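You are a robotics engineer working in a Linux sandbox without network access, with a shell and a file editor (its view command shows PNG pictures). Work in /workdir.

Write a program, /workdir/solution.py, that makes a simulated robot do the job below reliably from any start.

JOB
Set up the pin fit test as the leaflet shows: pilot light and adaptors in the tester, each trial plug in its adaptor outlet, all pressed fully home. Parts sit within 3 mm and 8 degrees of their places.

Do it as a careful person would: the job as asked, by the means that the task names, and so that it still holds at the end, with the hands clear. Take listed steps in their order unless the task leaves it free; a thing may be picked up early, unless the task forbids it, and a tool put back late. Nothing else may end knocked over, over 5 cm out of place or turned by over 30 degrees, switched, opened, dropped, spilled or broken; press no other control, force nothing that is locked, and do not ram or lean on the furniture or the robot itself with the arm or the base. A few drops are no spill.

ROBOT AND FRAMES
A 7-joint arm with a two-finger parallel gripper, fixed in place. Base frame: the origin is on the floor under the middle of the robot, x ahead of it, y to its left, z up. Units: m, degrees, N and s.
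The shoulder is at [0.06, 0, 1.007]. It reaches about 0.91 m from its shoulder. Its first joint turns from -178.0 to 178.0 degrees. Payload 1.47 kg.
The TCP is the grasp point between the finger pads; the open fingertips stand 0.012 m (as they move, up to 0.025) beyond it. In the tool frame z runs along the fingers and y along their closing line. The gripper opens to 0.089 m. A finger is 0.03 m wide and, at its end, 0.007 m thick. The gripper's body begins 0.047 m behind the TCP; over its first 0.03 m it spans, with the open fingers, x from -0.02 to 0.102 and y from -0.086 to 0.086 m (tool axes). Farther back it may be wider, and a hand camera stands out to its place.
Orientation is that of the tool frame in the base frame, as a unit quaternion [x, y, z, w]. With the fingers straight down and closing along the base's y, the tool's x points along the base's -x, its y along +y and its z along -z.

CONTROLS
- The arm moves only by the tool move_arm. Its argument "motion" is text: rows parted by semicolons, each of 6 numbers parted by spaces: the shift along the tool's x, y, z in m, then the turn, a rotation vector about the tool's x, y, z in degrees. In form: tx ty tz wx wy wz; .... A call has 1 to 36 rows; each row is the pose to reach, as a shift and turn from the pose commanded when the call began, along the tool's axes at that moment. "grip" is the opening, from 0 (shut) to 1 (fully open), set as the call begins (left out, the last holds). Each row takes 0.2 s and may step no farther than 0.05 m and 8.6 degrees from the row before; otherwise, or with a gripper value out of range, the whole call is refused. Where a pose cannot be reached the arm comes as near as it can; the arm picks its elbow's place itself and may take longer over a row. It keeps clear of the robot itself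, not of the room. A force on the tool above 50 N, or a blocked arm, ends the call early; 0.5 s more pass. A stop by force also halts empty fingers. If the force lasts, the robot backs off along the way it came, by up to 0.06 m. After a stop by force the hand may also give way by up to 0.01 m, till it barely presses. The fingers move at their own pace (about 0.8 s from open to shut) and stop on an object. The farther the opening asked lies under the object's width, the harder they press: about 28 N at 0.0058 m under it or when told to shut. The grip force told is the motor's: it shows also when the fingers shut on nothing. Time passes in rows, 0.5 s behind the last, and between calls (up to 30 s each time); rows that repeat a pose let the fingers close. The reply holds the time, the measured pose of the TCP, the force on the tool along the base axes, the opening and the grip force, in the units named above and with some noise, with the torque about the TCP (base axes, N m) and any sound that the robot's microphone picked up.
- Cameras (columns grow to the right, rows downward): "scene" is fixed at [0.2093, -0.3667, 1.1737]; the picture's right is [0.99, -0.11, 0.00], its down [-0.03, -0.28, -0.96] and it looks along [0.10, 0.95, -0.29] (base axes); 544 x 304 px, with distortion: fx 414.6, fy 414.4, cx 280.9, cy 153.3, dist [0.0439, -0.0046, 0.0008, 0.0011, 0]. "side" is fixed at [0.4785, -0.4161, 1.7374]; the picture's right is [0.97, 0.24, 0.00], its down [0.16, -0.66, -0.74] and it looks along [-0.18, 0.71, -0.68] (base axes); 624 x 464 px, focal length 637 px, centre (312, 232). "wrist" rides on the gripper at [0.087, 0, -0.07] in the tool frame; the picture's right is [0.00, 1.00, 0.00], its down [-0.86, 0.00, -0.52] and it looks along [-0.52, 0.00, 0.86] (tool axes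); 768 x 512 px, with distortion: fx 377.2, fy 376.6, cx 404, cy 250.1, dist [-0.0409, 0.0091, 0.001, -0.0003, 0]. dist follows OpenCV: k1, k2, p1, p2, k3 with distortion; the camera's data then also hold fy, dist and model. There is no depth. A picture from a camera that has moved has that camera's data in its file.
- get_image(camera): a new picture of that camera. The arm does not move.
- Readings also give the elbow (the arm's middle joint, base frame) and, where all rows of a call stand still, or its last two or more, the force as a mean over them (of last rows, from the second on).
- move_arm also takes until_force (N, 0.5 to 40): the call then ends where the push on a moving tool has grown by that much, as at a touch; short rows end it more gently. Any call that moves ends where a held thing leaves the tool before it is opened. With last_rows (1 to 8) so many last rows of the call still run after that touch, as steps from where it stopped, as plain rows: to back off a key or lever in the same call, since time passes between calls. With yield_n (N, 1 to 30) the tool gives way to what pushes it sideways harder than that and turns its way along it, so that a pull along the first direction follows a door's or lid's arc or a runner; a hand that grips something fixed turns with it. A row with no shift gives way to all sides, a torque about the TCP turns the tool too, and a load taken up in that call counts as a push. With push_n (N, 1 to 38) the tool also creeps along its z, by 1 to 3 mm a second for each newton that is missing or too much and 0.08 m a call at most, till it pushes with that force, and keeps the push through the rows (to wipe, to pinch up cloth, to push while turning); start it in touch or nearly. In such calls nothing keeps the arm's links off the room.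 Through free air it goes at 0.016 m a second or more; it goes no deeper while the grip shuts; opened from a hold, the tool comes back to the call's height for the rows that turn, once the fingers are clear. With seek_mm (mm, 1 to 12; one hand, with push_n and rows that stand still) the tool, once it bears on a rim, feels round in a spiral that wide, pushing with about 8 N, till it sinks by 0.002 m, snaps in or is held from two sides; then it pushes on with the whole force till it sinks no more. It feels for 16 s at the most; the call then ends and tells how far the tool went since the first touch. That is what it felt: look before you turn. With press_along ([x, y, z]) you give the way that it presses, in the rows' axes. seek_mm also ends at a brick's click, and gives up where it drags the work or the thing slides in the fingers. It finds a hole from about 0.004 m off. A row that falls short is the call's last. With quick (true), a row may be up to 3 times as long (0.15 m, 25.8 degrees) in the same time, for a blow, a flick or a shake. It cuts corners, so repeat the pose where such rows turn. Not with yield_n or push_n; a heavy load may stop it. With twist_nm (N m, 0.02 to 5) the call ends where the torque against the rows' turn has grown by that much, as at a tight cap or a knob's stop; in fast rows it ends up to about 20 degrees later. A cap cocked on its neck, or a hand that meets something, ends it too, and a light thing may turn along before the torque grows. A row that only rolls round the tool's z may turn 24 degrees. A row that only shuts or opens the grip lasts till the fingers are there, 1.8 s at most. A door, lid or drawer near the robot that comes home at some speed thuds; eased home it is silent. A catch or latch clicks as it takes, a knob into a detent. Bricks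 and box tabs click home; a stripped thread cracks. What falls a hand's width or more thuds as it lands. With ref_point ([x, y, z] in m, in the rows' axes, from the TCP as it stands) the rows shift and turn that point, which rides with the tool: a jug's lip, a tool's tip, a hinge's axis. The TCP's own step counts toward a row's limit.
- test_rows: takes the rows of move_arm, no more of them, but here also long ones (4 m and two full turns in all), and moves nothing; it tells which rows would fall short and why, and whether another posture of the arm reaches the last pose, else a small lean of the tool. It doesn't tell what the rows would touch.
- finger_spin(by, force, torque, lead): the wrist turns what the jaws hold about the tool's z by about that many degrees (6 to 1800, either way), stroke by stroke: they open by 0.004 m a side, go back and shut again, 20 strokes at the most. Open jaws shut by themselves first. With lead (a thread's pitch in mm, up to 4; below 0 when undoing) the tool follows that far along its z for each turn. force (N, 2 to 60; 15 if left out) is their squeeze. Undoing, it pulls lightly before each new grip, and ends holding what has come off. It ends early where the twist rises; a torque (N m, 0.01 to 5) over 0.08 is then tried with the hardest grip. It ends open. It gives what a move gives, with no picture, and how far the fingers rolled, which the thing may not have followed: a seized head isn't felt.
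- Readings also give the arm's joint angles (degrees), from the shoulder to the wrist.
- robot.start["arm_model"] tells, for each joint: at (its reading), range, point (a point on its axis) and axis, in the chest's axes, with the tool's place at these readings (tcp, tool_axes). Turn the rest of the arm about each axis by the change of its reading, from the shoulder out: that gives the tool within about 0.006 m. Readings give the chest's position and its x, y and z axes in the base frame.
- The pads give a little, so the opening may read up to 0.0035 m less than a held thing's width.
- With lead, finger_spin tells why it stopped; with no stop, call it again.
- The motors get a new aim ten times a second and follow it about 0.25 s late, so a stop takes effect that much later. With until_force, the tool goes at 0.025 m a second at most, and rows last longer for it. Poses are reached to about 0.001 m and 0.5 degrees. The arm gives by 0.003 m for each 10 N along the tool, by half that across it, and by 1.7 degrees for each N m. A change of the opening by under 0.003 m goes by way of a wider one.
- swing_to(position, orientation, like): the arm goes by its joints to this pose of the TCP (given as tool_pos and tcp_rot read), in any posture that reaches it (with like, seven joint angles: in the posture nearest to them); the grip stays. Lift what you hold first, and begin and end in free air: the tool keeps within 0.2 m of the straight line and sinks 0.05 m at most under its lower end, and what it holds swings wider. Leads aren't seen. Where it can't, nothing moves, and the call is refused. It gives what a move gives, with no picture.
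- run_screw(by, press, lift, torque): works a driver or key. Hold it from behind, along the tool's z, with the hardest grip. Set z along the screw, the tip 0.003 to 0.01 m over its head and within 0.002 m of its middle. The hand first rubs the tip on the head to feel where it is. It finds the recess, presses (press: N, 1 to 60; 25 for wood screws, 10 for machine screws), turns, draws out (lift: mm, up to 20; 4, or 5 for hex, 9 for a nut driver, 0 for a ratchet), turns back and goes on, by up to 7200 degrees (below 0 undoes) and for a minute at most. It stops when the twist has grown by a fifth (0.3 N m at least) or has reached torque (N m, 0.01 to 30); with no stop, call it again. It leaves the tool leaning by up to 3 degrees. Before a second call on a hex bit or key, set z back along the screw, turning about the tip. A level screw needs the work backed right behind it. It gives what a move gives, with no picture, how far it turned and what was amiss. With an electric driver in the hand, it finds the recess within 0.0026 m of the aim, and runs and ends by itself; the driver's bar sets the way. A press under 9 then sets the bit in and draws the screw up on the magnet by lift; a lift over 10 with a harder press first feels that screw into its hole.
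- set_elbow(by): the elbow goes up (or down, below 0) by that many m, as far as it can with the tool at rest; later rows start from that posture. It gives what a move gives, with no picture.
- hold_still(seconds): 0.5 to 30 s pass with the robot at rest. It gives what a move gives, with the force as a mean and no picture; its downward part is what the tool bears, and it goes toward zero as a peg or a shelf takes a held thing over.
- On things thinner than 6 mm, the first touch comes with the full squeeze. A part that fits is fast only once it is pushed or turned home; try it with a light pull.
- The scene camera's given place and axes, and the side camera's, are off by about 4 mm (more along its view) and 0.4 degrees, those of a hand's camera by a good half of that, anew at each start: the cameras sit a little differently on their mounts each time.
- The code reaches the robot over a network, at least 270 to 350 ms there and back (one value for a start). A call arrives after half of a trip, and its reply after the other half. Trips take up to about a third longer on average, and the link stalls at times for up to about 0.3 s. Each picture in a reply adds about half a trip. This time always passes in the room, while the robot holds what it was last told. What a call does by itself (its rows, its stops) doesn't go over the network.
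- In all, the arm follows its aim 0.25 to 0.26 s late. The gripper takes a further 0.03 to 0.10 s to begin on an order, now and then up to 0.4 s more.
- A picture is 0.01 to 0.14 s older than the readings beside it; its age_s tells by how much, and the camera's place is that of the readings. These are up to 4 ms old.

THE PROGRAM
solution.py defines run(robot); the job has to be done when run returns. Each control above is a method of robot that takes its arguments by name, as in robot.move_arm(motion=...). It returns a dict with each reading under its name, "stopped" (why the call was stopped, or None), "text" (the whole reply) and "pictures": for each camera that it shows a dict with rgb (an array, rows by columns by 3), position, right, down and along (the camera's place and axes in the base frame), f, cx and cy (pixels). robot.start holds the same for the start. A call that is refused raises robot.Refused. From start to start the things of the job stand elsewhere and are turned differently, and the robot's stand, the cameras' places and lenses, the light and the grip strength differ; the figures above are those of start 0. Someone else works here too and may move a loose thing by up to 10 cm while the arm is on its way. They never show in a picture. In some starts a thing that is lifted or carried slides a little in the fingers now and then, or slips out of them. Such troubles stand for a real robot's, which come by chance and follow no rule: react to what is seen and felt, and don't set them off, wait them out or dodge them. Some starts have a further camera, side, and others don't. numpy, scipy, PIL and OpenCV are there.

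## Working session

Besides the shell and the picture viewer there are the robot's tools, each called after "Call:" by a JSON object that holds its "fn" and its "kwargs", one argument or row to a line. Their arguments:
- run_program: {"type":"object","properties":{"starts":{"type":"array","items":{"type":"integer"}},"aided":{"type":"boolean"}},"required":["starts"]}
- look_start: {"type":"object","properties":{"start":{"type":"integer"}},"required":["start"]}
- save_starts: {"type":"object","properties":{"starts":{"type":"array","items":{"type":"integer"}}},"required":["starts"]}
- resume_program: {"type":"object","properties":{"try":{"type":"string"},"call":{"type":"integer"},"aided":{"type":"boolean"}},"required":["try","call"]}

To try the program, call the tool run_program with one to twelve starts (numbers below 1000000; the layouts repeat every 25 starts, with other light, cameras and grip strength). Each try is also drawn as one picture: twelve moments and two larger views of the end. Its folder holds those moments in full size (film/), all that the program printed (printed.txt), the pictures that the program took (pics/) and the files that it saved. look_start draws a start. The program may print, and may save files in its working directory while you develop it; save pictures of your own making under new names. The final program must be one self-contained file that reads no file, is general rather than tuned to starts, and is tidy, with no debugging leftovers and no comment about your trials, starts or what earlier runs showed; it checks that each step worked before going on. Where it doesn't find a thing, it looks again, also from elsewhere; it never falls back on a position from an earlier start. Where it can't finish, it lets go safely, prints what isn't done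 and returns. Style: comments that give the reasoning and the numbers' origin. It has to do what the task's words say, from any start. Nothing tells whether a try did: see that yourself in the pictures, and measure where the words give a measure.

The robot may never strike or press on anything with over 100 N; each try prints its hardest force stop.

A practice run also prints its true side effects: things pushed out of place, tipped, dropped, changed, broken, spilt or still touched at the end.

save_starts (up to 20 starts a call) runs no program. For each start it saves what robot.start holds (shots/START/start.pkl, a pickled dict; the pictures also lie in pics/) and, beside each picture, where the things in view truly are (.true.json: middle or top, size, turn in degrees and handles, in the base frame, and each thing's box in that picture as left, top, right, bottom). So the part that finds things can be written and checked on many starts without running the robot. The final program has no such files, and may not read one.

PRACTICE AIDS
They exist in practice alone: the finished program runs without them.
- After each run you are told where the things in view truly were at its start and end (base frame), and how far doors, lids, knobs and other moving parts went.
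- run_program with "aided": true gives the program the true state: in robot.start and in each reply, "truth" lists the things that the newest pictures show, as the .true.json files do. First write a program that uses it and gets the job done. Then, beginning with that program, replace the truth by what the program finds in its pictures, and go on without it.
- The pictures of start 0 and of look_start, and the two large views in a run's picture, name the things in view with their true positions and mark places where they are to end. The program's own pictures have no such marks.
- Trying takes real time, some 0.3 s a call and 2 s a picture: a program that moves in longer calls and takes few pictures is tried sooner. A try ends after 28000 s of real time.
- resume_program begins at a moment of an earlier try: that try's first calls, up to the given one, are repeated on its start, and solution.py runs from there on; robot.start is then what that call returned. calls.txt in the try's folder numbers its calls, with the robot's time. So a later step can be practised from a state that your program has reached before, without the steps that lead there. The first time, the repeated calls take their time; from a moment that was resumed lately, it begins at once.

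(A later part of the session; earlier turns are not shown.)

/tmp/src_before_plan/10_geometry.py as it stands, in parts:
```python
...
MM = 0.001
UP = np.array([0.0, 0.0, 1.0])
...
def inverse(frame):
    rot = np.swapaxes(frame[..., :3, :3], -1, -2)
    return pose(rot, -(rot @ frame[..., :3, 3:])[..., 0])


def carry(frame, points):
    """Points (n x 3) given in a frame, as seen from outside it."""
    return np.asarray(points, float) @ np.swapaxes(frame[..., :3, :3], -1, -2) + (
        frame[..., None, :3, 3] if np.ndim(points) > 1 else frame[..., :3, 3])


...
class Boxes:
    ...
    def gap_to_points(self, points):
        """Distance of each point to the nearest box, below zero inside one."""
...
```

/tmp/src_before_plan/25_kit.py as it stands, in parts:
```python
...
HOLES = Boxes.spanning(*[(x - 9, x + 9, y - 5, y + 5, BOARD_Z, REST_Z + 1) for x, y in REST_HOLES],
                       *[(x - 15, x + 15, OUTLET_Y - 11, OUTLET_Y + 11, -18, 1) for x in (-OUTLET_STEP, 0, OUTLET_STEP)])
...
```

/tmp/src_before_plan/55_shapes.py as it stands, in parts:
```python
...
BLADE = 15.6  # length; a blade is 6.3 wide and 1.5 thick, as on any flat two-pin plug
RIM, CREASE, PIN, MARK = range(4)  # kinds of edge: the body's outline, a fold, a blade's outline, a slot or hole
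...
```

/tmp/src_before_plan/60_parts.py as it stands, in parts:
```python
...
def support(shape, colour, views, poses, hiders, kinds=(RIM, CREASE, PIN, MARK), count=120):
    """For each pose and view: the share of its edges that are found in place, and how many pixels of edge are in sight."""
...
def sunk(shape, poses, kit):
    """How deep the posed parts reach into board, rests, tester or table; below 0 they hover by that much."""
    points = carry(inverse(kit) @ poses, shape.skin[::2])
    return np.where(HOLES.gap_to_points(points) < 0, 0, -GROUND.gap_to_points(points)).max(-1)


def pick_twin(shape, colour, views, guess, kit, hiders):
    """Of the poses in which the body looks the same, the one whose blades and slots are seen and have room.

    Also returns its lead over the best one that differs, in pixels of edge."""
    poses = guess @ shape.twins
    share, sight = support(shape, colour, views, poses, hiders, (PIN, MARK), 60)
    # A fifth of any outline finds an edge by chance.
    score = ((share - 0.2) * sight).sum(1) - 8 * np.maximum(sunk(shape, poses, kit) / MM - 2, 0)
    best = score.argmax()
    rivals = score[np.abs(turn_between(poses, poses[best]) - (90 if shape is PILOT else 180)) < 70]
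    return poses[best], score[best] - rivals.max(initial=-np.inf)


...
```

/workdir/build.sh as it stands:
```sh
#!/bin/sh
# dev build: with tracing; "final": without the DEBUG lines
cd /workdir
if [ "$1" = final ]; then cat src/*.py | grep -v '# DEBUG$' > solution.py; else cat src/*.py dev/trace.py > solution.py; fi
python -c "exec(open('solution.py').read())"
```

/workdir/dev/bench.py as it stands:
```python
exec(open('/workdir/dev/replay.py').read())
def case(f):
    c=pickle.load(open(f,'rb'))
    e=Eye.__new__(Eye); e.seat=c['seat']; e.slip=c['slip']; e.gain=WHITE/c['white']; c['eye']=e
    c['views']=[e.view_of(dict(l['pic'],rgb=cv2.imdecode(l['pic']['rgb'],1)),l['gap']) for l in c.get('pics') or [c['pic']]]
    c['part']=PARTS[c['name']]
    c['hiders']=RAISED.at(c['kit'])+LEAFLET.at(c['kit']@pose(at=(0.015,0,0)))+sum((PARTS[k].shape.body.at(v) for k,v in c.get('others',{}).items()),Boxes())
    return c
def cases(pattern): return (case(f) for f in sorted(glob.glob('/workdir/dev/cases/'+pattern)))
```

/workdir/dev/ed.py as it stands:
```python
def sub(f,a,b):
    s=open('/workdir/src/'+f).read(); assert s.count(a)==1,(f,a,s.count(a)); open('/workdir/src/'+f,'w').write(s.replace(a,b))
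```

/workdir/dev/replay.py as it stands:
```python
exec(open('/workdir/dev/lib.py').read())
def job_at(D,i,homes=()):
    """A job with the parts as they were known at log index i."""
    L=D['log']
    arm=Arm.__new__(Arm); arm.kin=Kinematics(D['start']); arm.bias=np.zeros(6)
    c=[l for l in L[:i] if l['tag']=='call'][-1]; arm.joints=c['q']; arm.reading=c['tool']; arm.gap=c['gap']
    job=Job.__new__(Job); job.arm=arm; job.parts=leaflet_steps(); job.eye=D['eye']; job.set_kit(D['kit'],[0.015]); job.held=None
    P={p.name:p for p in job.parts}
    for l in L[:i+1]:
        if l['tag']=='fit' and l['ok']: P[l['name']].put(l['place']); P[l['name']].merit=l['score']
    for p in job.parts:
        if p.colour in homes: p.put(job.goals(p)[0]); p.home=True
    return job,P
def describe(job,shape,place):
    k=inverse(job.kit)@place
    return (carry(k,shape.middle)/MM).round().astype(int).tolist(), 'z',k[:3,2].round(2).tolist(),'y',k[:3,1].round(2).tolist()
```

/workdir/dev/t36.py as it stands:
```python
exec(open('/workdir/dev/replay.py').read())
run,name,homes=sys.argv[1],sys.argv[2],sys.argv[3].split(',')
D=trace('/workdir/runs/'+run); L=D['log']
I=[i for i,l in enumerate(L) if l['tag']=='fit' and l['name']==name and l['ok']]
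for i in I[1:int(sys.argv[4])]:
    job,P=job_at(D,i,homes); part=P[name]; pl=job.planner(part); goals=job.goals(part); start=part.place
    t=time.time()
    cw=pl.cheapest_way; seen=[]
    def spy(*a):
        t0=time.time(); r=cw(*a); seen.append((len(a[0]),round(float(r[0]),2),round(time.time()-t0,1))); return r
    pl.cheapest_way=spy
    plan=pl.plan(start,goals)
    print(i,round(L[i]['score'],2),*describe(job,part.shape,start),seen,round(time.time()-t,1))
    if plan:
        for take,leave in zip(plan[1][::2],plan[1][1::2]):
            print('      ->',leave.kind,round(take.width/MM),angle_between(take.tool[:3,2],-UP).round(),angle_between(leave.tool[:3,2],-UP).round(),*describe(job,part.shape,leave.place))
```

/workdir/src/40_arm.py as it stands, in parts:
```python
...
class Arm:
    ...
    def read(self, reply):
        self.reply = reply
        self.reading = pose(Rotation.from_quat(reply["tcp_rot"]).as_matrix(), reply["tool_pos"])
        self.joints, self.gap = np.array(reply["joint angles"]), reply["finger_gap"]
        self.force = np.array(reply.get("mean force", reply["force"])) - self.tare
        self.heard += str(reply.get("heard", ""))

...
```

```bash
cd /workdir; export OMP_NUM_THREADS=1 OPENBLAS_NUM_THREADS=1; cat > dev/t52.py <<'EOF'
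exec(open('/workdir/dev/bench.py').read())
rows=[]
for pat in ('fit_white*','fit_black*'):
  for c in cases(pat):
    if not c['ok']: continue
    p=c['part']; views=c['views'][-2:]
    poses=c['place']@p.shape.twins
    share,sight=support(p.shape,p.colour,views,poses,c['hiders'],(PIN,MARK),60)
    pen=8*np.maximum(sunk(p.shape,poses,c['kit'])/MM-2,0)
    out=[]
    for base in (0.2,0.25):
        sc=((share-base)*sight).sum(1)-pen; out.append(round(float(sc[0]-sc[1:].max()),1))
    k=inverse(c['kit'])@c['place']
    rows.append((out,p.colour,c['run'],c['i'],(carry(k,p.shape.middle)/MM).round().astype(int).tolist(),k[:3,2].round(1).tolist()))
rows.sort()
for r in rows[:22]: print(*r)
print(len(rows),np.median([r[0] for r in rows],0))
EOF
python dev/t52.py
```

```text
[0.0, 0.0] white 016_start20 743 [-118, 4, -18] [1.0, 0.1, -0.1]
[0.3, -0.2] white 016_start18 575 [1, -104, -4] [-0.0, -0.0, 1.0]
[1.3, 1.3] white 016_start18 363 [-286, -97, -20] [0.1, 0.0, 1.0]
[1.6, 1.9] white 016_start32 163 [-226, -61, -13] [0.0, 0.9, 0.5]
[1.7, 2.2] black 015_start14 479 [190, -37, -4] [-0.0, -0.0, 1.0]
[5.6, 5.6] white 016_start19 787 [-326, -114, -18] [0.1, 0.1, 1.0]
[7.6, 8.0] white 013_start7 167 [-225, -61, -13] [0.0, 0.9, 0.5]
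[10.9, 10.3] white 016_start20 793 [-118, 5, -18] [1.0, 0.1, -0.1]
[11.4, 11.5] white 016_start20 292 [-118, 4, -18] [1.0, 0.1, -0.0]
[17.3, 18.2] black 015_start16 407 [75, -114, -18] [-0.9, -0.5, 0.0]
[17.5, 17.1] white 013_start2 182 [-152, -41, -5] [0.1, -0.0, 1.0]
[22.8, 22.3] white 016_start27 161 [-152, -40, -5] [0.1, -0.0, 1.0]
[22.9, 23.5] white 015_start8 153 [-230, 71, -14] [-0.3, 0.7, 0.7]
[30.4, 30.5] white 016_start22 153 [-117, -162, -20] [-0.1, 0.0, 1.0]
[33.8, 33.1] black 016_start23 1265 [75, -115, -18] [-0.5, -0.9, -0.0]
[35.8, 35.6] white 014_start9 268 [-104, -101, -18] [-0.9, -0.5, 0.0]
[35.8, 35.9] white 014_start9 195 [-293, -55, -30] [-0.9, -0.4, 0.0]
[36.3, 36.2] white 016_start20 51 [-118, 5, -18] [1.0, 0.1, -0.1]
[36.9, 35.5] black 013_start0 303 [263, 13, -19] [0.5, 0.1, 0.8]
[37.2, 36.5] white 015_start10 223 [-89, -115, -18] [-1.0, -0.0, 0.0]
[38.1, 37.9] white 015_start12 159 [-180, -70, -12] [0.1, -0.7, 0.7]
[39.9, 40.7] white 016_start21 216 [-90, -115, -18] [-1.0, 0.0, -0.0]
96 [61.25 61.45]
```

```bash
cd /workdir; export OMP_NUM_THREADS=1 OPENBLAS_NUM_THREADS=1; python - <<'EOF'
exec(open('/workdir/dev/ed.py').read())
sub('60_parts.py','''    # A fifth of any outline finds an edge by chance.
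    score = ((share - 0.2) * sight).sum(1) - 8 * np.maximum(sunk(shape, poses, kit) / MM - 2, 0)
''','''    # A fifth of any outline finds an edge by chance, and blades don't come to be in a hole by chance.
    in_hole = HOLES.gap_to_points(carry(inverse(kit) @ poses, -BLADE * MM / 2 * UP)) < 0
    score = ((share - 0.2) * sight).sum(1) - 8 * np.maximum(sunk(shape, poses, kit) / MM - 2, 0) + 20 * in_hole
''')
EOF
sed -n 18,147p src/10_geometry.py; cat dev/t48.py
```

```text
def unit(v):
    v = np.asarray(v, float)
    return v / np.maximum(np.linalg.norm(v, axis=-1, keepdims=True), 1e-12)


def pose(rot=np.eye(3), at=(0.0, 0.0, 0.0)):
    rot, at = np.asarray(rot, float), np.asarray(at, float)
    out = np.zeros(np.broadcast_shapes(rot.shape[:-2], at.shape[:-1]) + (4, 4))
    out[..., :3, :3], out[..., :3, 3], out[..., 3, 3] = rot, at, 1.0
    return out


def inverse(frame):
    rot = np.swapaxes(frame[..., :3, :3], -1, -2)
    return pose(rot, -(rot @ frame[..., :3, 3:])[..., 0])


def carry(frame, points):
    """Points (n x 3) given in a frame, as seen from outside it."""
    return np.asarray(points, float) @ np.swapaxes(frame[..., :3, :3], -1, -2) + (
        frame[..., None, :3, 3] if np.ndim(points) > 1 else frame[..., :3, 3])


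def shifted(frame, by):
    return pose(frame[..., :3, :3], frame[..., :3, 3] + by)


def spin(vector):
    """Rotation matrices of rotation vectors in radians."""
    vector = np.asarray(vector, float)
    flat = Rotation.from_rotvec(vector.reshape(-1, 3)).as_matrix()
    return flat.reshape(vector.shape[:-1] + (3, 3))


def spin_vector(rot):
    flat = Rotation.from_matrix(rot.reshape(-1, 3, 3)).as_rotvec()
    return flat.reshape(rot.shape[:-2] + (3,))


def about(axis, degrees):
    return spin(np.radians(degrees)[..., None] * np.eye(3)["xyz".index(axis)])


def angle_between(a, b):
    return np.degrees(np.arccos(np.clip(np.sum(unit(a) * unit(b), -1), -1, 1)))


def turn_between(a, b):
    trace = np.sum(a[..., :3, :3] * b[..., :3, :3], (-1, -2))
    return np.degrees(np.arccos(np.clip((trace - 1) / 2, -1, 1)))


def distance(a, b):
    return np.linalg.norm(a[..., :3, 3] - b[..., :3, 3], axis=-1)


def nudged(frame, step):
    """A frame shifted by step[:3] and turned by step[3:] along its own axes."""
    return frame @ pose(spin(step[..., 3:]), step[..., :3])


class Boxes:
    """A set of oriented boxes: all solids are made of these for collision tests."""

    def __init__(self, frames=np.zeros((0, 4, 4)), halves=np.zeros((0, 3))):
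        self.frames, self.halves = frames, halves

    @staticmethod
    def spanning(*ranges):
        """Boxes from (x0, x1, y0, y1, z0, z1) in mm."""
        ends = np.array(ranges, float).reshape(-1, 3, 2) * MM
        return Boxes(pose(at=ends.mean(2)), np.abs(ends[..., 1] - ends[..., 0]) / 2)

    def __add__(self, other):
        return Boxes(np.concatenate([self.frames, other.frames]),
                     np.concatenate([self.halves, other.halves]))

    def at(self, frame):
        return Boxes(frame @ self.frames, self.halves)

    def corners(self):
        signs = np.array(list(itertools.product((-1, 1), repeat=3)))
        return carry(self.frames, signs * self.halves[:, None]).reshape(-1, 3)

    def gap_to_points(self, points):
        """Distance of each point to the nearest box, below zero inside one."""
        points = np.asarray(points, float)
        gap = np.full(points.shape[:-1], np.inf)
        for frame, half in zip(self.frames, self.halves):
            out = np.abs((points - frame[:3, 3]) @ frame[:3, :3]) - half
            gap = np.minimum(gap, np.linalg.norm(np.maximum(out, 0), axis=-1) + np.minimum(out.max(-1), 0))
        return gap

    def hide(self, eye, points):
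        """Whether a box stands between the eye and each point."""
        hidden = np.zeros(points.shape[:-1], bool)
        for frame, half in zip(self.frames, self.halves):
            start, ray = (eye - frame[:3, 3]) @ frame[:3, :3], (points - eye) @ frame[:3, :3]
            ray = np.where(np.abs(ray) < 1e-9, 1e-9, ray)
            a, b = (-half - start) / ray, (half - start) / ray
            enter, leave = np.minimum(a, b).max(-1), np.maximum(a, b).min(-1)
            hidden |= (enter < leave) & (enter < 1) & (leave > 0)
        return hidden

    def clearance(self, frames, others, enough=0.03):
        """For these boxes put at each of the frames: the least gap to the others, up to `enough`.

        The gap of two boxes is the widest one along their 15 separating axes."""
        frames = frames.reshape(-1, 4, 4)
        if len(frames) > 1000:  # in batches, to save memory
            return np.concatenate([self.clearance(frames[i:i + 1000], others, enough) for i in range(0, len(frames), 1000)])
        least = np.full(len(frames), enough)
        mine = frames[:, None] @ self.frames
        for frame, half in zip(others.frames, others.halves):
            rot = frame[:3, :3].T @ mine[..., :3, :3]
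            at = (mine[..., :3, 3] - frame[:3, 3]) @ frame[:3, :3]
            gap = (np.abs(at) - half - (np.abs(rot) * self.halves[:, None]).sum(-1)).max(-1)
            i, k = np.nonzero(gap < least[:, None])
            if len(i):
                own = np.swapaxes(rot[i, k], 1, 2)
                crossed = np.cross(np.eye(3)[None, :, None], own[:, None]).reshape(-1, 9, 3)
                axes = unit(np.concatenate([own, crossed], 1))
                apart = (np.abs(axes @ at[i, k][..., None])[..., 0] - np.abs(axes) @ half
                         - (np.abs(axes @ rot[i, k]) * self.halves[k][:, None]).sum(-1))
                apart[np.abs(axes).sum(-1) < 0.5] = -np.inf
                np.minimum.at(least, i, np.maximum(gap[i, k], apart.max(1)))
        return least


exec(open('/workdir/dev/replay.py').read())
ims=[]
for run,i0 in (('016_start18',None),('016_start19',None)):
    D=trace('/workdir/runs/'+run); L=D['log']
    i=[i for i,l in enumerate(L) if l['tag']=='fit' and l['name']=='pilot light' and not l['ok'] and i>60][0]
    k=[k for k in range(i) if L[k]['tag']=='fit' and L[k]['name']=='pilot light' and L[k]['ok']][-1]
    P=L[k]['place']; c=carry(P,PILOT.middle)
    pics=[j for j in range(k-12,i) if L[j]['tag']=='pic']
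    for j in pics[:6]:
        v=D['view'](j); im,M=cut(v,c,0.07,260); draw(im,M,v,PILOT,P,(255,0,255)); cv2.putText(im,'%.0f'%L[j]['time'],(5,20),0,0.6,(255,255,0),2); ims.append(im)
    while len(ims)%6: ims.append(0*ims[0])
    for l in L[k:i]:
        if l['tag']=='call': print(round(l['time'],1),(carry(inverse(D['kit']),l['tool'][:3,3])/MM).round().tolist(),l['force'].round(1).tolist(),round(l['gap']/MM,1),end=' | ')
    print()
save('a',tile(ims,6))
```

```bash
cd /workdir; export OMP_NUM_THREADS=1 OPENBLAS_NUM_THREADS=1; python dev/t48.py; grep -H "plan orange" runs/01[3-6]_start*/notes.txt | cut -c1-150 | awk -F: '{c[$1]++; if (c[$1]==1) print}'; head -c 2500 runs/016_start18/notes.txt
```

```text
104.8 [-127.0, -157.0, 82.0] [-0.2, -0.0, -0.2] 42.1 | 106.6 [-62.0, -81.0, 97.0] [0.5, 0.7, 0.3] 42.1 | 108.4 [-101.0, -112.0, 83.0] [-0.1, 0.6, 0.5] 42.1 | 109.4 [-101.0, -112.0, 83.0] [0.0, -0.4, 0.1] 42.1 | 111.6 [-101.0, -112.0, 83.0] [0.1, 0.3, -0.4] 42.1 | 112.7 [-101.0, -112.0, 71.0] [-1.2, 0.3, 0.4] 42.1 | 113.8 [-100.0, -113.0, 58.0] [1.0, -0.2, 0.3] 42.1 | 114.9 [-101.0, -113.0, 45.0] [0.6, -0.6, 0.7] 42.1 | 115.9 [-101.0, -113.0, 40.0] [0.9, 0.1, 0.3] 42.1 | 117.0 [-101.0, -113.0, 34.0] [-1.1, -0.2, 0.4] 42.1 | 118.1 [-101.0, -113.0, 28.0] [0.1, 0.2, -0.0] 42.1 | 119.1 [-101.0, -113.0, 22.0] [-0.8, -0.2, 0.5] 42.1 | 120.1 [-101.0, -113.0, 17.0] [-0.7, -0.2, 0.5] 42.1 | 121.2 [-101.0, -113.0, 11.0] [-0.5, 0.2, 1.0] 42.1 | 122.3 [-101.0, -113.0, 6.0] [-0.3, -0.4, 0.8] 42.1 | 123.7 [-101.0, -113.0, 6.0] [-0.2, -0.4, 0.3] 0.0 | 124.9 [-101.0, -113.0, 6.0] [0.0, -0.4, 0.3] 0.0 | 126.3 [-101.0, -113.0, 6.0] [-0.0, -0.3, 0.4] 41.5 | 127.3 [-101.0, -113.0, 15.0] [-0.5, -0.4, -0.0] 41.5 | 128.4 [-101.0, -113.0, 25.0] [0.0, 1.3, 0.6] 41.5 | 129.4 [-101.0, -113.0, 35.0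] [-0.7, -1.7, 0.1] 41.5 | 130.5 [-101.0, -113.0, 45.0] [-0.5, -0.2, 1.0] 41.5 | 131.6 [-101.0, -113.0, 64.0] [-0.5, -0.3, 0.5] 41.5 | 132.6 [-101.0, -113.0, 82.0] [-0.7, -0.3, 1.1] 41.5 | 134.2 [-101.0, -113.0, 84.0] [-0.4, -0.2, 0.5] 41.5 | 135.9 [-102.0, -145.0, 144.0] [0.8, -0.4, 0.3] 41.5 | 137.3 [-144.0, -140.0, 83.0] [-0.3, -0.5, 0.7] 41.5 | 138.3 [-144.0, -140.0, 83.0] [-0.1, -0.3, 0.7] 41.5 | 140.9 [-74.0, -161.0, 112.0] [-0.1, 0.7, 0.4] 41.5 | 142.7 [-54.0, -89.0, 82.0] [0.7, 0.7, 0.5] 41.5 | 143.7 [-55.0, -89.0, 83.0] [0.1, -0.2, 0.8] 41.5 | 
121.3 [-83.0, -165.0, 82.0] [0.1, 0.1, 0.2] 39.2 | 123.1 [-179.0, -113.0, 117.0] [0.0, 0.1, 0.3] 38.5 | 124.9 [-108.0, -119.0, 90.0] [-0.1, -0.1, 0.4] 38.5 | 125.9 [-107.0, -119.0, 90.0] [0.2, -0.2, -0.5] 38.5 | 128.1 [-107.0, -119.0, 90.0] [-0.2, -0.1, 0.1] 38.5 | 129.2 [-107.0, -119.0, 78.0] [0.4, 0.7, -0.4] 38.5 | 130.2 [-108.0, -119.0, 66.0] [0.4, 0.4, 0.1] 38.5 | 131.3 [-108.0, -119.0, 52.0] [0.8, 0.0, 0.2] 39.5 | 132.3 [-108.0, -119.0, 47.0] [0.4, 0.3, 0.3] 38.6 | 133.4 [-108.0, -119.0, 41.0] [-0.3, 0.1, 0.1] 38.6 | 134.5 [-108.0, -118.0, 35.0] [-0.1, 0.4, 0.1] 38.6 | 135.5 [-108.0, -119.0, 30.0] [0.3, -0.4, 0.2] 38.6 | 136.6 [-108.0, -119.0, 24.0] [0.1, -0.1, 0.1] 38.6 | 137.6 [-107.0, -119.0, 18.0] [0.6, 0.4, 0.2] 38.6 | 138.7 [-107.0, -119.0, 13.0] [0.7, 0.2, -0.1] 39.3 | 140.1 [-108.0, -119.0, 13.0] [0.0, 0.4, -0.2] 0.1 | 141.4 [-108.0, -119.0, 13.0] [0.1, 0.2, -0.2] 0.1 | 142.8 [-108.0, -119.0, 13.0] [0.3, 0.0, -0.0] 38.6 | 143.8 [-108.0, -120.0, 22.0] [-0.0, 0.5, -0.6] 38.6 | 144.9 [-107.0, -119.0, 32.0] [-0.3, 0.1, -0.8] 38.6 | 145.9 [-108.0, -120.0, 43.0] [0.3, 0.0, -0.7] 38.6 | 147.0 [-107.0, -119.0, 52.0] [0.9, 0.1, 0.6] 38.6 | 148.1 [-107.0, -120.0, 71.0] [0.9, -0.2, 0.3] 38.6 | 149.2 [-107.0, -119.0, 90.0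] [-0.2, -0.2, -0.7] 38.6 | 151.1 [-63.0, -96.0, 83.0] [0.3, 0.1, -0.6] 38.6 | 152.1 [-62.0, -96.0, 82.0] [-0.0, 0.1, 0.2] 38.6 | 155.4 [-101.0, -147.0, 125.0] [-1.1, -0.7, 0.4] 38.6 | 157.0 [-157.0, -122.0, 82.0] [0.3, -0.1, 0.9] 38.6 | 158.8 [-159.0, -121.0, 83.0] [0.2, 0.0, -0.2] 38.6 | 
runs/013_start0/notes.txt:  plan orange outlet 28 30.0 30.0 [ -43. -145.   -4.]
runs/013_start2/notes.txt:  plan orange outlet 28 21.0 22.0 [-249.    1.   -4.]
runs/013_start4/notes.txt:  plan orange outlet 28 31.0 30.0 [-224. -169.  -16.]
runs/013_start7/notes.txt:  plan orange outlet 28 31.0 30.0 [ 102. -107.   -3.]
runs/014_start15/notes.txt:  plan orange outlet 28 31.0 30.0 [ 54. -90.  -4.]
runs/014_start5/notes.txt:  plan orange outlet 28 7.0 7.0 [277. -87. -16.]
runs/014_start9/notes.txt:  plan orange outlet 28 30.0 30.0 [-179. -167.  -16.]
runs/015_start1/notes.txt:  plan orange ground 28 13.0 13.0 [285. -75. -35.]
runs/015_start10/notes.txt:  plan orange outlet 28 23.0 22.0 [  47. -175.  -15.]
runs/015_start11/notes.txt:  plan orange outlet 28 22.0 23.0 [  48. -142.   -3.]
runs/015_start12/notes.txt:  plan orange outlet 28 22.0 22.0 [245. -65.  -4.]
runs/015_start13/notes.txt:  plan orange outlet 28 68.0 23.0 [-300. -173.  -34.]
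runs/015_start14/notes.txt:  plan orange outlet 28 30.0 30.0 [ -37. -125.   -4.]
runs/015_start16/notes.txt:  plan orange outlet 28 22.0 22.0 [-244.   -3.   -4.]
runs/015_start3/notes.txt:  plan orange outlet 28 30.0 30.0 [ -48. -165.  -15.]
runs/015_start6/notes.txt:  plan orange outlet 28 28.0 30.0 [-239.   21.   -4.]
runs/015_start8/notes.txt:  plan orange outlet 28 21.0 23.0 [ 82. -79.  -3.]
runs/016_start17/notes.txt:  plan orange outlet 28 30.0 30.0 [ 280. -176.  -16.]
runs/016_start18/notes.txt:  plan orange outlet 28 23.0 22.0 [-100. -113.   -3.]
runs/016_start19/notes.txt:  plan orange outlet 28 28.0 30.0 [-108. -120.   -4.]
runs/016_start20/notes.txt:  plan orange outlet 28 30.0 30.0 [ 128. -175.  -15.]
runs/016_start21/notes.txt:  plan orange outlet 28 28.0 30.0 [134. -47.  -4.]
runs/016_start22/notes.txt:  plan orange outlet 28 30.0 30.0 [-276. -128.  -16.]
runs/016_start23/notes.txt:  plan orange outlet 28 23.0 23.0 [-237. -133.   -4.]
runs/016_start24/notes.txt:  plan orange outlet 28 31.0 30.0 [-304. -113.  -15.]
runs/016_start27/notes.txt:  plan orange outlet 28 21.0 23.0 [-249.    1.   -4.]
runs/016_start32/notes.txt:  plan orange outlet 28 31.0 30.0 [ 102. -107.   -4.]
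tester 0.82 152
fingers [-0.12  0.33 -0.3 ] 5e-05
tester 1210 12 0.0
== pilot light 49.6
   presence [('orange', 0.52, 0.52), ('white', 0.64, 0.68), ('blue', 0.54, 0.5), ('yellow', 0.7, 0.46)]
  plan orange outlet 28 23.0 22.0 [-100. -113.   -3.]
   presence [('orange', 0.46, 0.52), ('yellow', 0.49, 0.46), ('red', 0.49, 0.55)]
   pick at [-0.1 -0.1  0.7] [-0.3 -0.4  0.8]
   gap 0.0 of 27.8 [ 0.  -0.4  0.3]
the fingers did not get hold of the pilot light
   low fit pilot light 0.12
looking round for the pilot light
   presence [('orange', 0.59, 0.5), ('blue', 0.54, 0.5), ('yellow', 0.51, 0.46)]
  plan orange hole 28 13.0 83.0 [-61. -80. -22.]
   presence [('orange', 0.47, 0.5), ('blue', 0.68, 0.5), ('yellow', 0.51, 0.46), ('red', 0.52, 0.55)]
   pick at [ 0.3  0.4 -0.5] [-0.3 -0.2 -0.3]
   gap 27.9 of 27.8 [-0.  -0.1 -0.1]
   in hand 0.4 0.35 [ 0.1  0.  -0.7] [ 1.  -4.7 -0.1]
   in hand 0.42 0.42 [ 0.9 -0.1  1.4] [-1.   1.1  0.1]
   laid [-0.2 -0.   1.2] [ 0.2 -0.6  3.4]
   presence [('orange', 0.53, 0.51), ('blue', 0.58, 0.5)]
  plan orange ground 49 4.0 4.0 [-133.   -2.  -22.]
   presence [('orange', 0.51, 0.51), ('blue', 0.57, 0.5)]
   pick at [0.5 0.1 0.2] [0.2 0.  0.9]
   gap 48.8 of 49.3 [0.1 0.1 0.3]
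   in hand 0.55 0.55 [-0.4  0.1 -0.4] [ 0.1 -3.  -0. ]
   laid [ 0.5 -0.1  0.5] [-0.1 -0.6  3.7]
   presence [('orange', 0.46, 0.44), ('blue', 0.57, 0.5), ('yellow', 0.67, 0.46), ('red', 0.42, 0.55)]
  plan orange outlet 28 68.0 23.0 [-106.  -85.  -22.]
   presence [('orange', 0.53, 0.44), ('white', 0.75, 0.68), ('blue', 0.62, 0.5)]
   pick at [ 0.6 -0.5 -0.3] [-0.   0.3  0.1]
   gap 28.1 of 27.8 [0.4 0.3 0.5]
   tester 152 [-0.3 -0.3  0.2] 0.0
   in hand 0.39 0.39 [-0.1  0.  -0.2] [-0.4  0.5 -0.9]
   touch [-0.1  0.  -0.2] [-1.2 -1.2  3. ]
   in [ -1.6  -0.9 -11.2] [-0.5 -0.3 11.9]
   press touch [1.  0.8 4.6] [-0.1 -0.8  5. ]
   pressed [0.7 0.9 0. ] [-0.5  0.2 28.2] snap
== white adaptor 502.6
   presence [('white', 0.74, 0.68), ('blue', 0.57, 0.5)]
  plan white outlet 36 19.0 15.0 [-286.  -97.  -20.]
   presence [('white', 0.82, 0.68), ('blue', 0.48, 0.5)]
   pick at [-0.3 -0.3  0.2] [0.7 0.1 0.4]
   gap 35.9 of 35.9 [-0.1 -0.2 -0. ]
   tester 98 [0.  0.2 0.1] 0.0
   in hand 0.64 0.64 [-0.3  0.   0. ] [0.  0.3 0. ]
   touch [-0.3  0.2  0.1] [ 0.1 -0.2  3.2]
   borne [ 0.2  1.  -0.2] [-0.1 -0.   7.5]
   sought [-0.3 -2.7 -0.7] [ 0.  -0.2  7.9]
the white adaptor did not go in
   tester 99 [-0.3  0.1  0.1] 0.0
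   in hand 0.64 0.64 [ 0. -0.  0.] [0.  0.2
```

View /workdir/v/a.png

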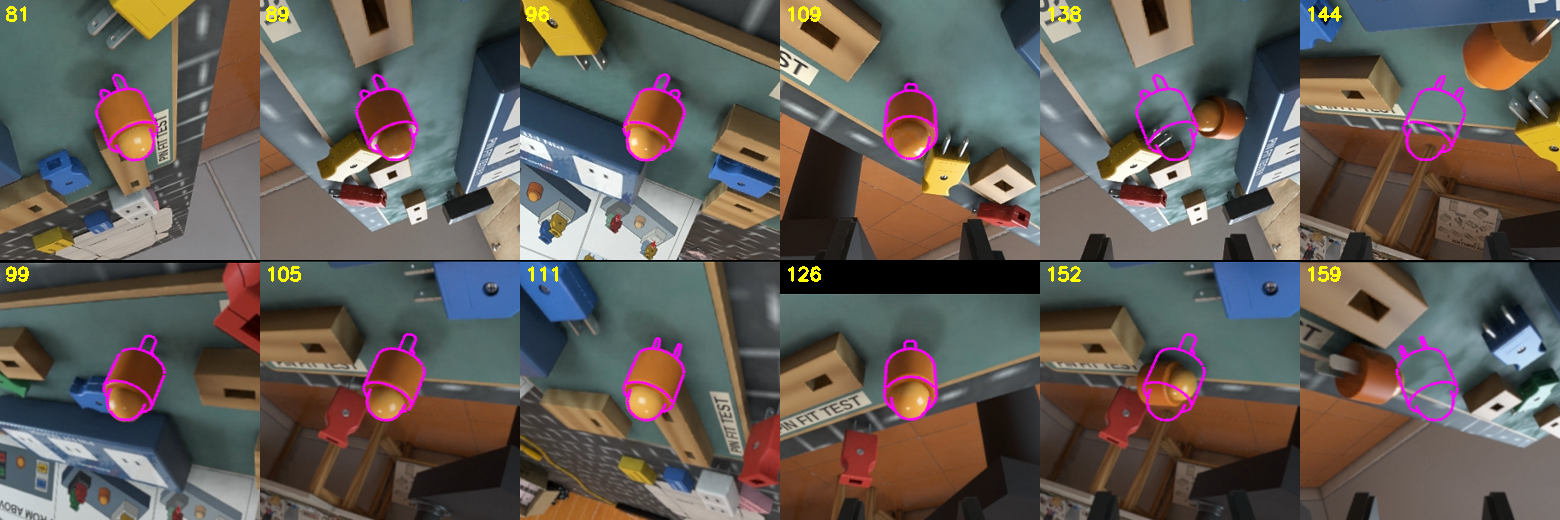

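```bash
cd /workdir; export OMP_NUM_THREADS=1 OPENBLAS_NUM_THREADS=1; cat dev/trace.py; ./build.sh; sed -i 's/plan\[2\]/plan[1][1]/' dev/t36.py; timeout 500 python dev/t50.py 2 8; du -sh runs; df -h /workdir | tail -1
```

```text
# ---- development tracing
import pickle as _pickle
_LOG = []
def _wrap(cls, name, after):
    f = getattr(cls, name)
    def g(self, *a, **k):
        r = f(self, *a, **k)
        after(self, r, *a, **k)
        return r
    setattr(cls, name, g)
def _pic(self, view, picture, gap):
    view.index = len(_LOG)
    _LOG.append(dict(tag='pic', pic=dict(picture, rgb=cv2.imencode('.jpg', picture['rgb'], [cv2.IMWRITE_JPEG_QUALITY, 97, cv2.IMWRITE_JPEG_SAMPLING_FACTOR, cv2.IMWRITE_JPEG_SAMPLING_FACTOR_444])[1]), gap=gap, time=self.arm.reply['time']))
_wrap(Eye, 'view_of', _pic)
def _acc(self, r, part, score, place):
    _LOG.append(dict(tag='fit', name=part.name, score=score, place=place, ok=r))
    if not r: print('   low fit', part.name, round(score, 2))
_wrap(Scene, 'accept', _acc)
_wrap(Scene, 'see_in_hand', lambda self, r, part, hold, view: _LOG.append(dict(tag='hand', name=part.name, before=hold, after=r)))
class _Late(Exception): pass
_call = Arm.call
def _traced(self, control, **k):
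    before = (self.tool, self.joints, self.gap)
    if self.reply['time'] > 3000: raise _Late()
    try:
        r = _call(self, control, **k)
    except Trouble as t:
        _LOG.append(dict(tag='refused', before=before, args=k, why=str(t))); raise
    _LOG.append(dict(tag='call', args=k, tool=self.tool, q=self.joints, force=self.force, gap=self.gap, time=self.reply['time'], stopped=self.reply['stopped'], text=self.reply['text'][-300:] if 'seek_mm' in k or not r else ''))
    return r
Arm.call = _traced
_travel = Arm.travel
def _travelled(self, target, goal, hand, obstacles, load=None):
    try:
        return _travel(self, target, goal, hand, obstacles, load)
    except NoWay:
        print('   no way', load is not None)
        _LOG.append(dict(tag='noway', q=self.joints, goal=goal, hand=(hand.frames, hand.halves), obstacles=(obstacles.frames, obstacles.halves), load=load)); raise
Arm.travel = _travelled
def run(robot):
    import contextlib, io, traceback, time
    job, out, t0 = Job(Arm(robot)), io.StringIO(), time.time()
    try:
        with contextlib.redirect_stdout(out):
            job.do()
    except _Late:
        out.write('CUT OFF\n')
    except Exception:
        out.write(traceback.format_exc()); raise
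    finally:
        open('notes.txt', 'w').write(out.getvalue())
        print('home', sum(p.home for p in job.parts), 'real %.0f' % (time.time() - t0), 'MB', __import__('resource').getrusage(0).ru_maxrss // 1024)
        _pickle.dump(dict(log=_LOG, kit=job.kit, slip=job.eye.slip, gain=job.eye.gain, seat=job.eye.seat, parts={p.name: (p.place, p.home) for p in job.parts},
                          start={k: v for k, v in robot.start.items() if k != 'pictures'}), open('trace.pkl', 'wb'))
016_start23 white [-136, -33, -19] z [-0.78, 0.63, 0.0] y [-0.63, -0.78, -0.0]
      -> ['ground', 'hole', 'outlet'] 27 15.0 15.0 [-75, -115, -19] 24 s
      -> ['hole', 'outlet'] 66 53.0 37.0 [190, -37, -5] 18 s
      -> ['outlet'] 66 15.0 15.0 [-66, -1, 13] 2 s
016_start19 red [-121, -151, -28] z [-0.55, -0.83, 0.0] y [-0.0, -0.0, -1.0]
      -> ['outlet'] 27 15.0 75.0 [66, -18, 48] 3 s
016_start18 black [127, -43, -13] z [-0.02, -0.3, 0.95] y [-0.07, -0.95, -0.3]
      -> ['outlet'] 66 23.0 15.0 [66, -1, 13] 1 s
016_start23 blue [-76, -146, -28] z [-0.34, 0.94, 0.0] y [0.0, -0.0, 1.0]
      -> ['outlet'] 27 15.0 75.0 [-66, 16, 48] 1 s
015_start10 orange [115, -129, -22] z [0.08, -1.0, 0.0] y [-0.8, -0.06, 0.6]
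      -> ['ground', 'outlet'] 49 8.0 8.0 [-75, -115, -22] 38 s
      -> ['outlet'] 28 68.0 23.0 [0, -18, 17] 45 s
016_start17 orange [243, -141, -22] z [1.0, -0.08, 0.0] y [-0.02, -0.28, -0.96]
      -> ['hole', 'outlet'] 28 29.0 83.0 [215, -105, -1] 40 s
      -> ['outlet'] 28 30.0 30.0 [0, -18, 17] 6 s
016_start21 blue [-306, -47, -40] z [-0.83, -0.56, 0.0] y [-0.0, -0.0, -1.0]
      -> ['outlet'] 27 15.0 75.0 [-66, 16, 48] 1 s
015_start10 blue [-316, -98, -40] z [-0.62, -0.78, 0.0] y [0.0, 0.0, 1.0]
      -> ['outlet'] 27 15.0 75.0 [-66, 16, 48] 2 s
2.0G	runs
/dev/vda        252G  3.8G   78G   5% /
```

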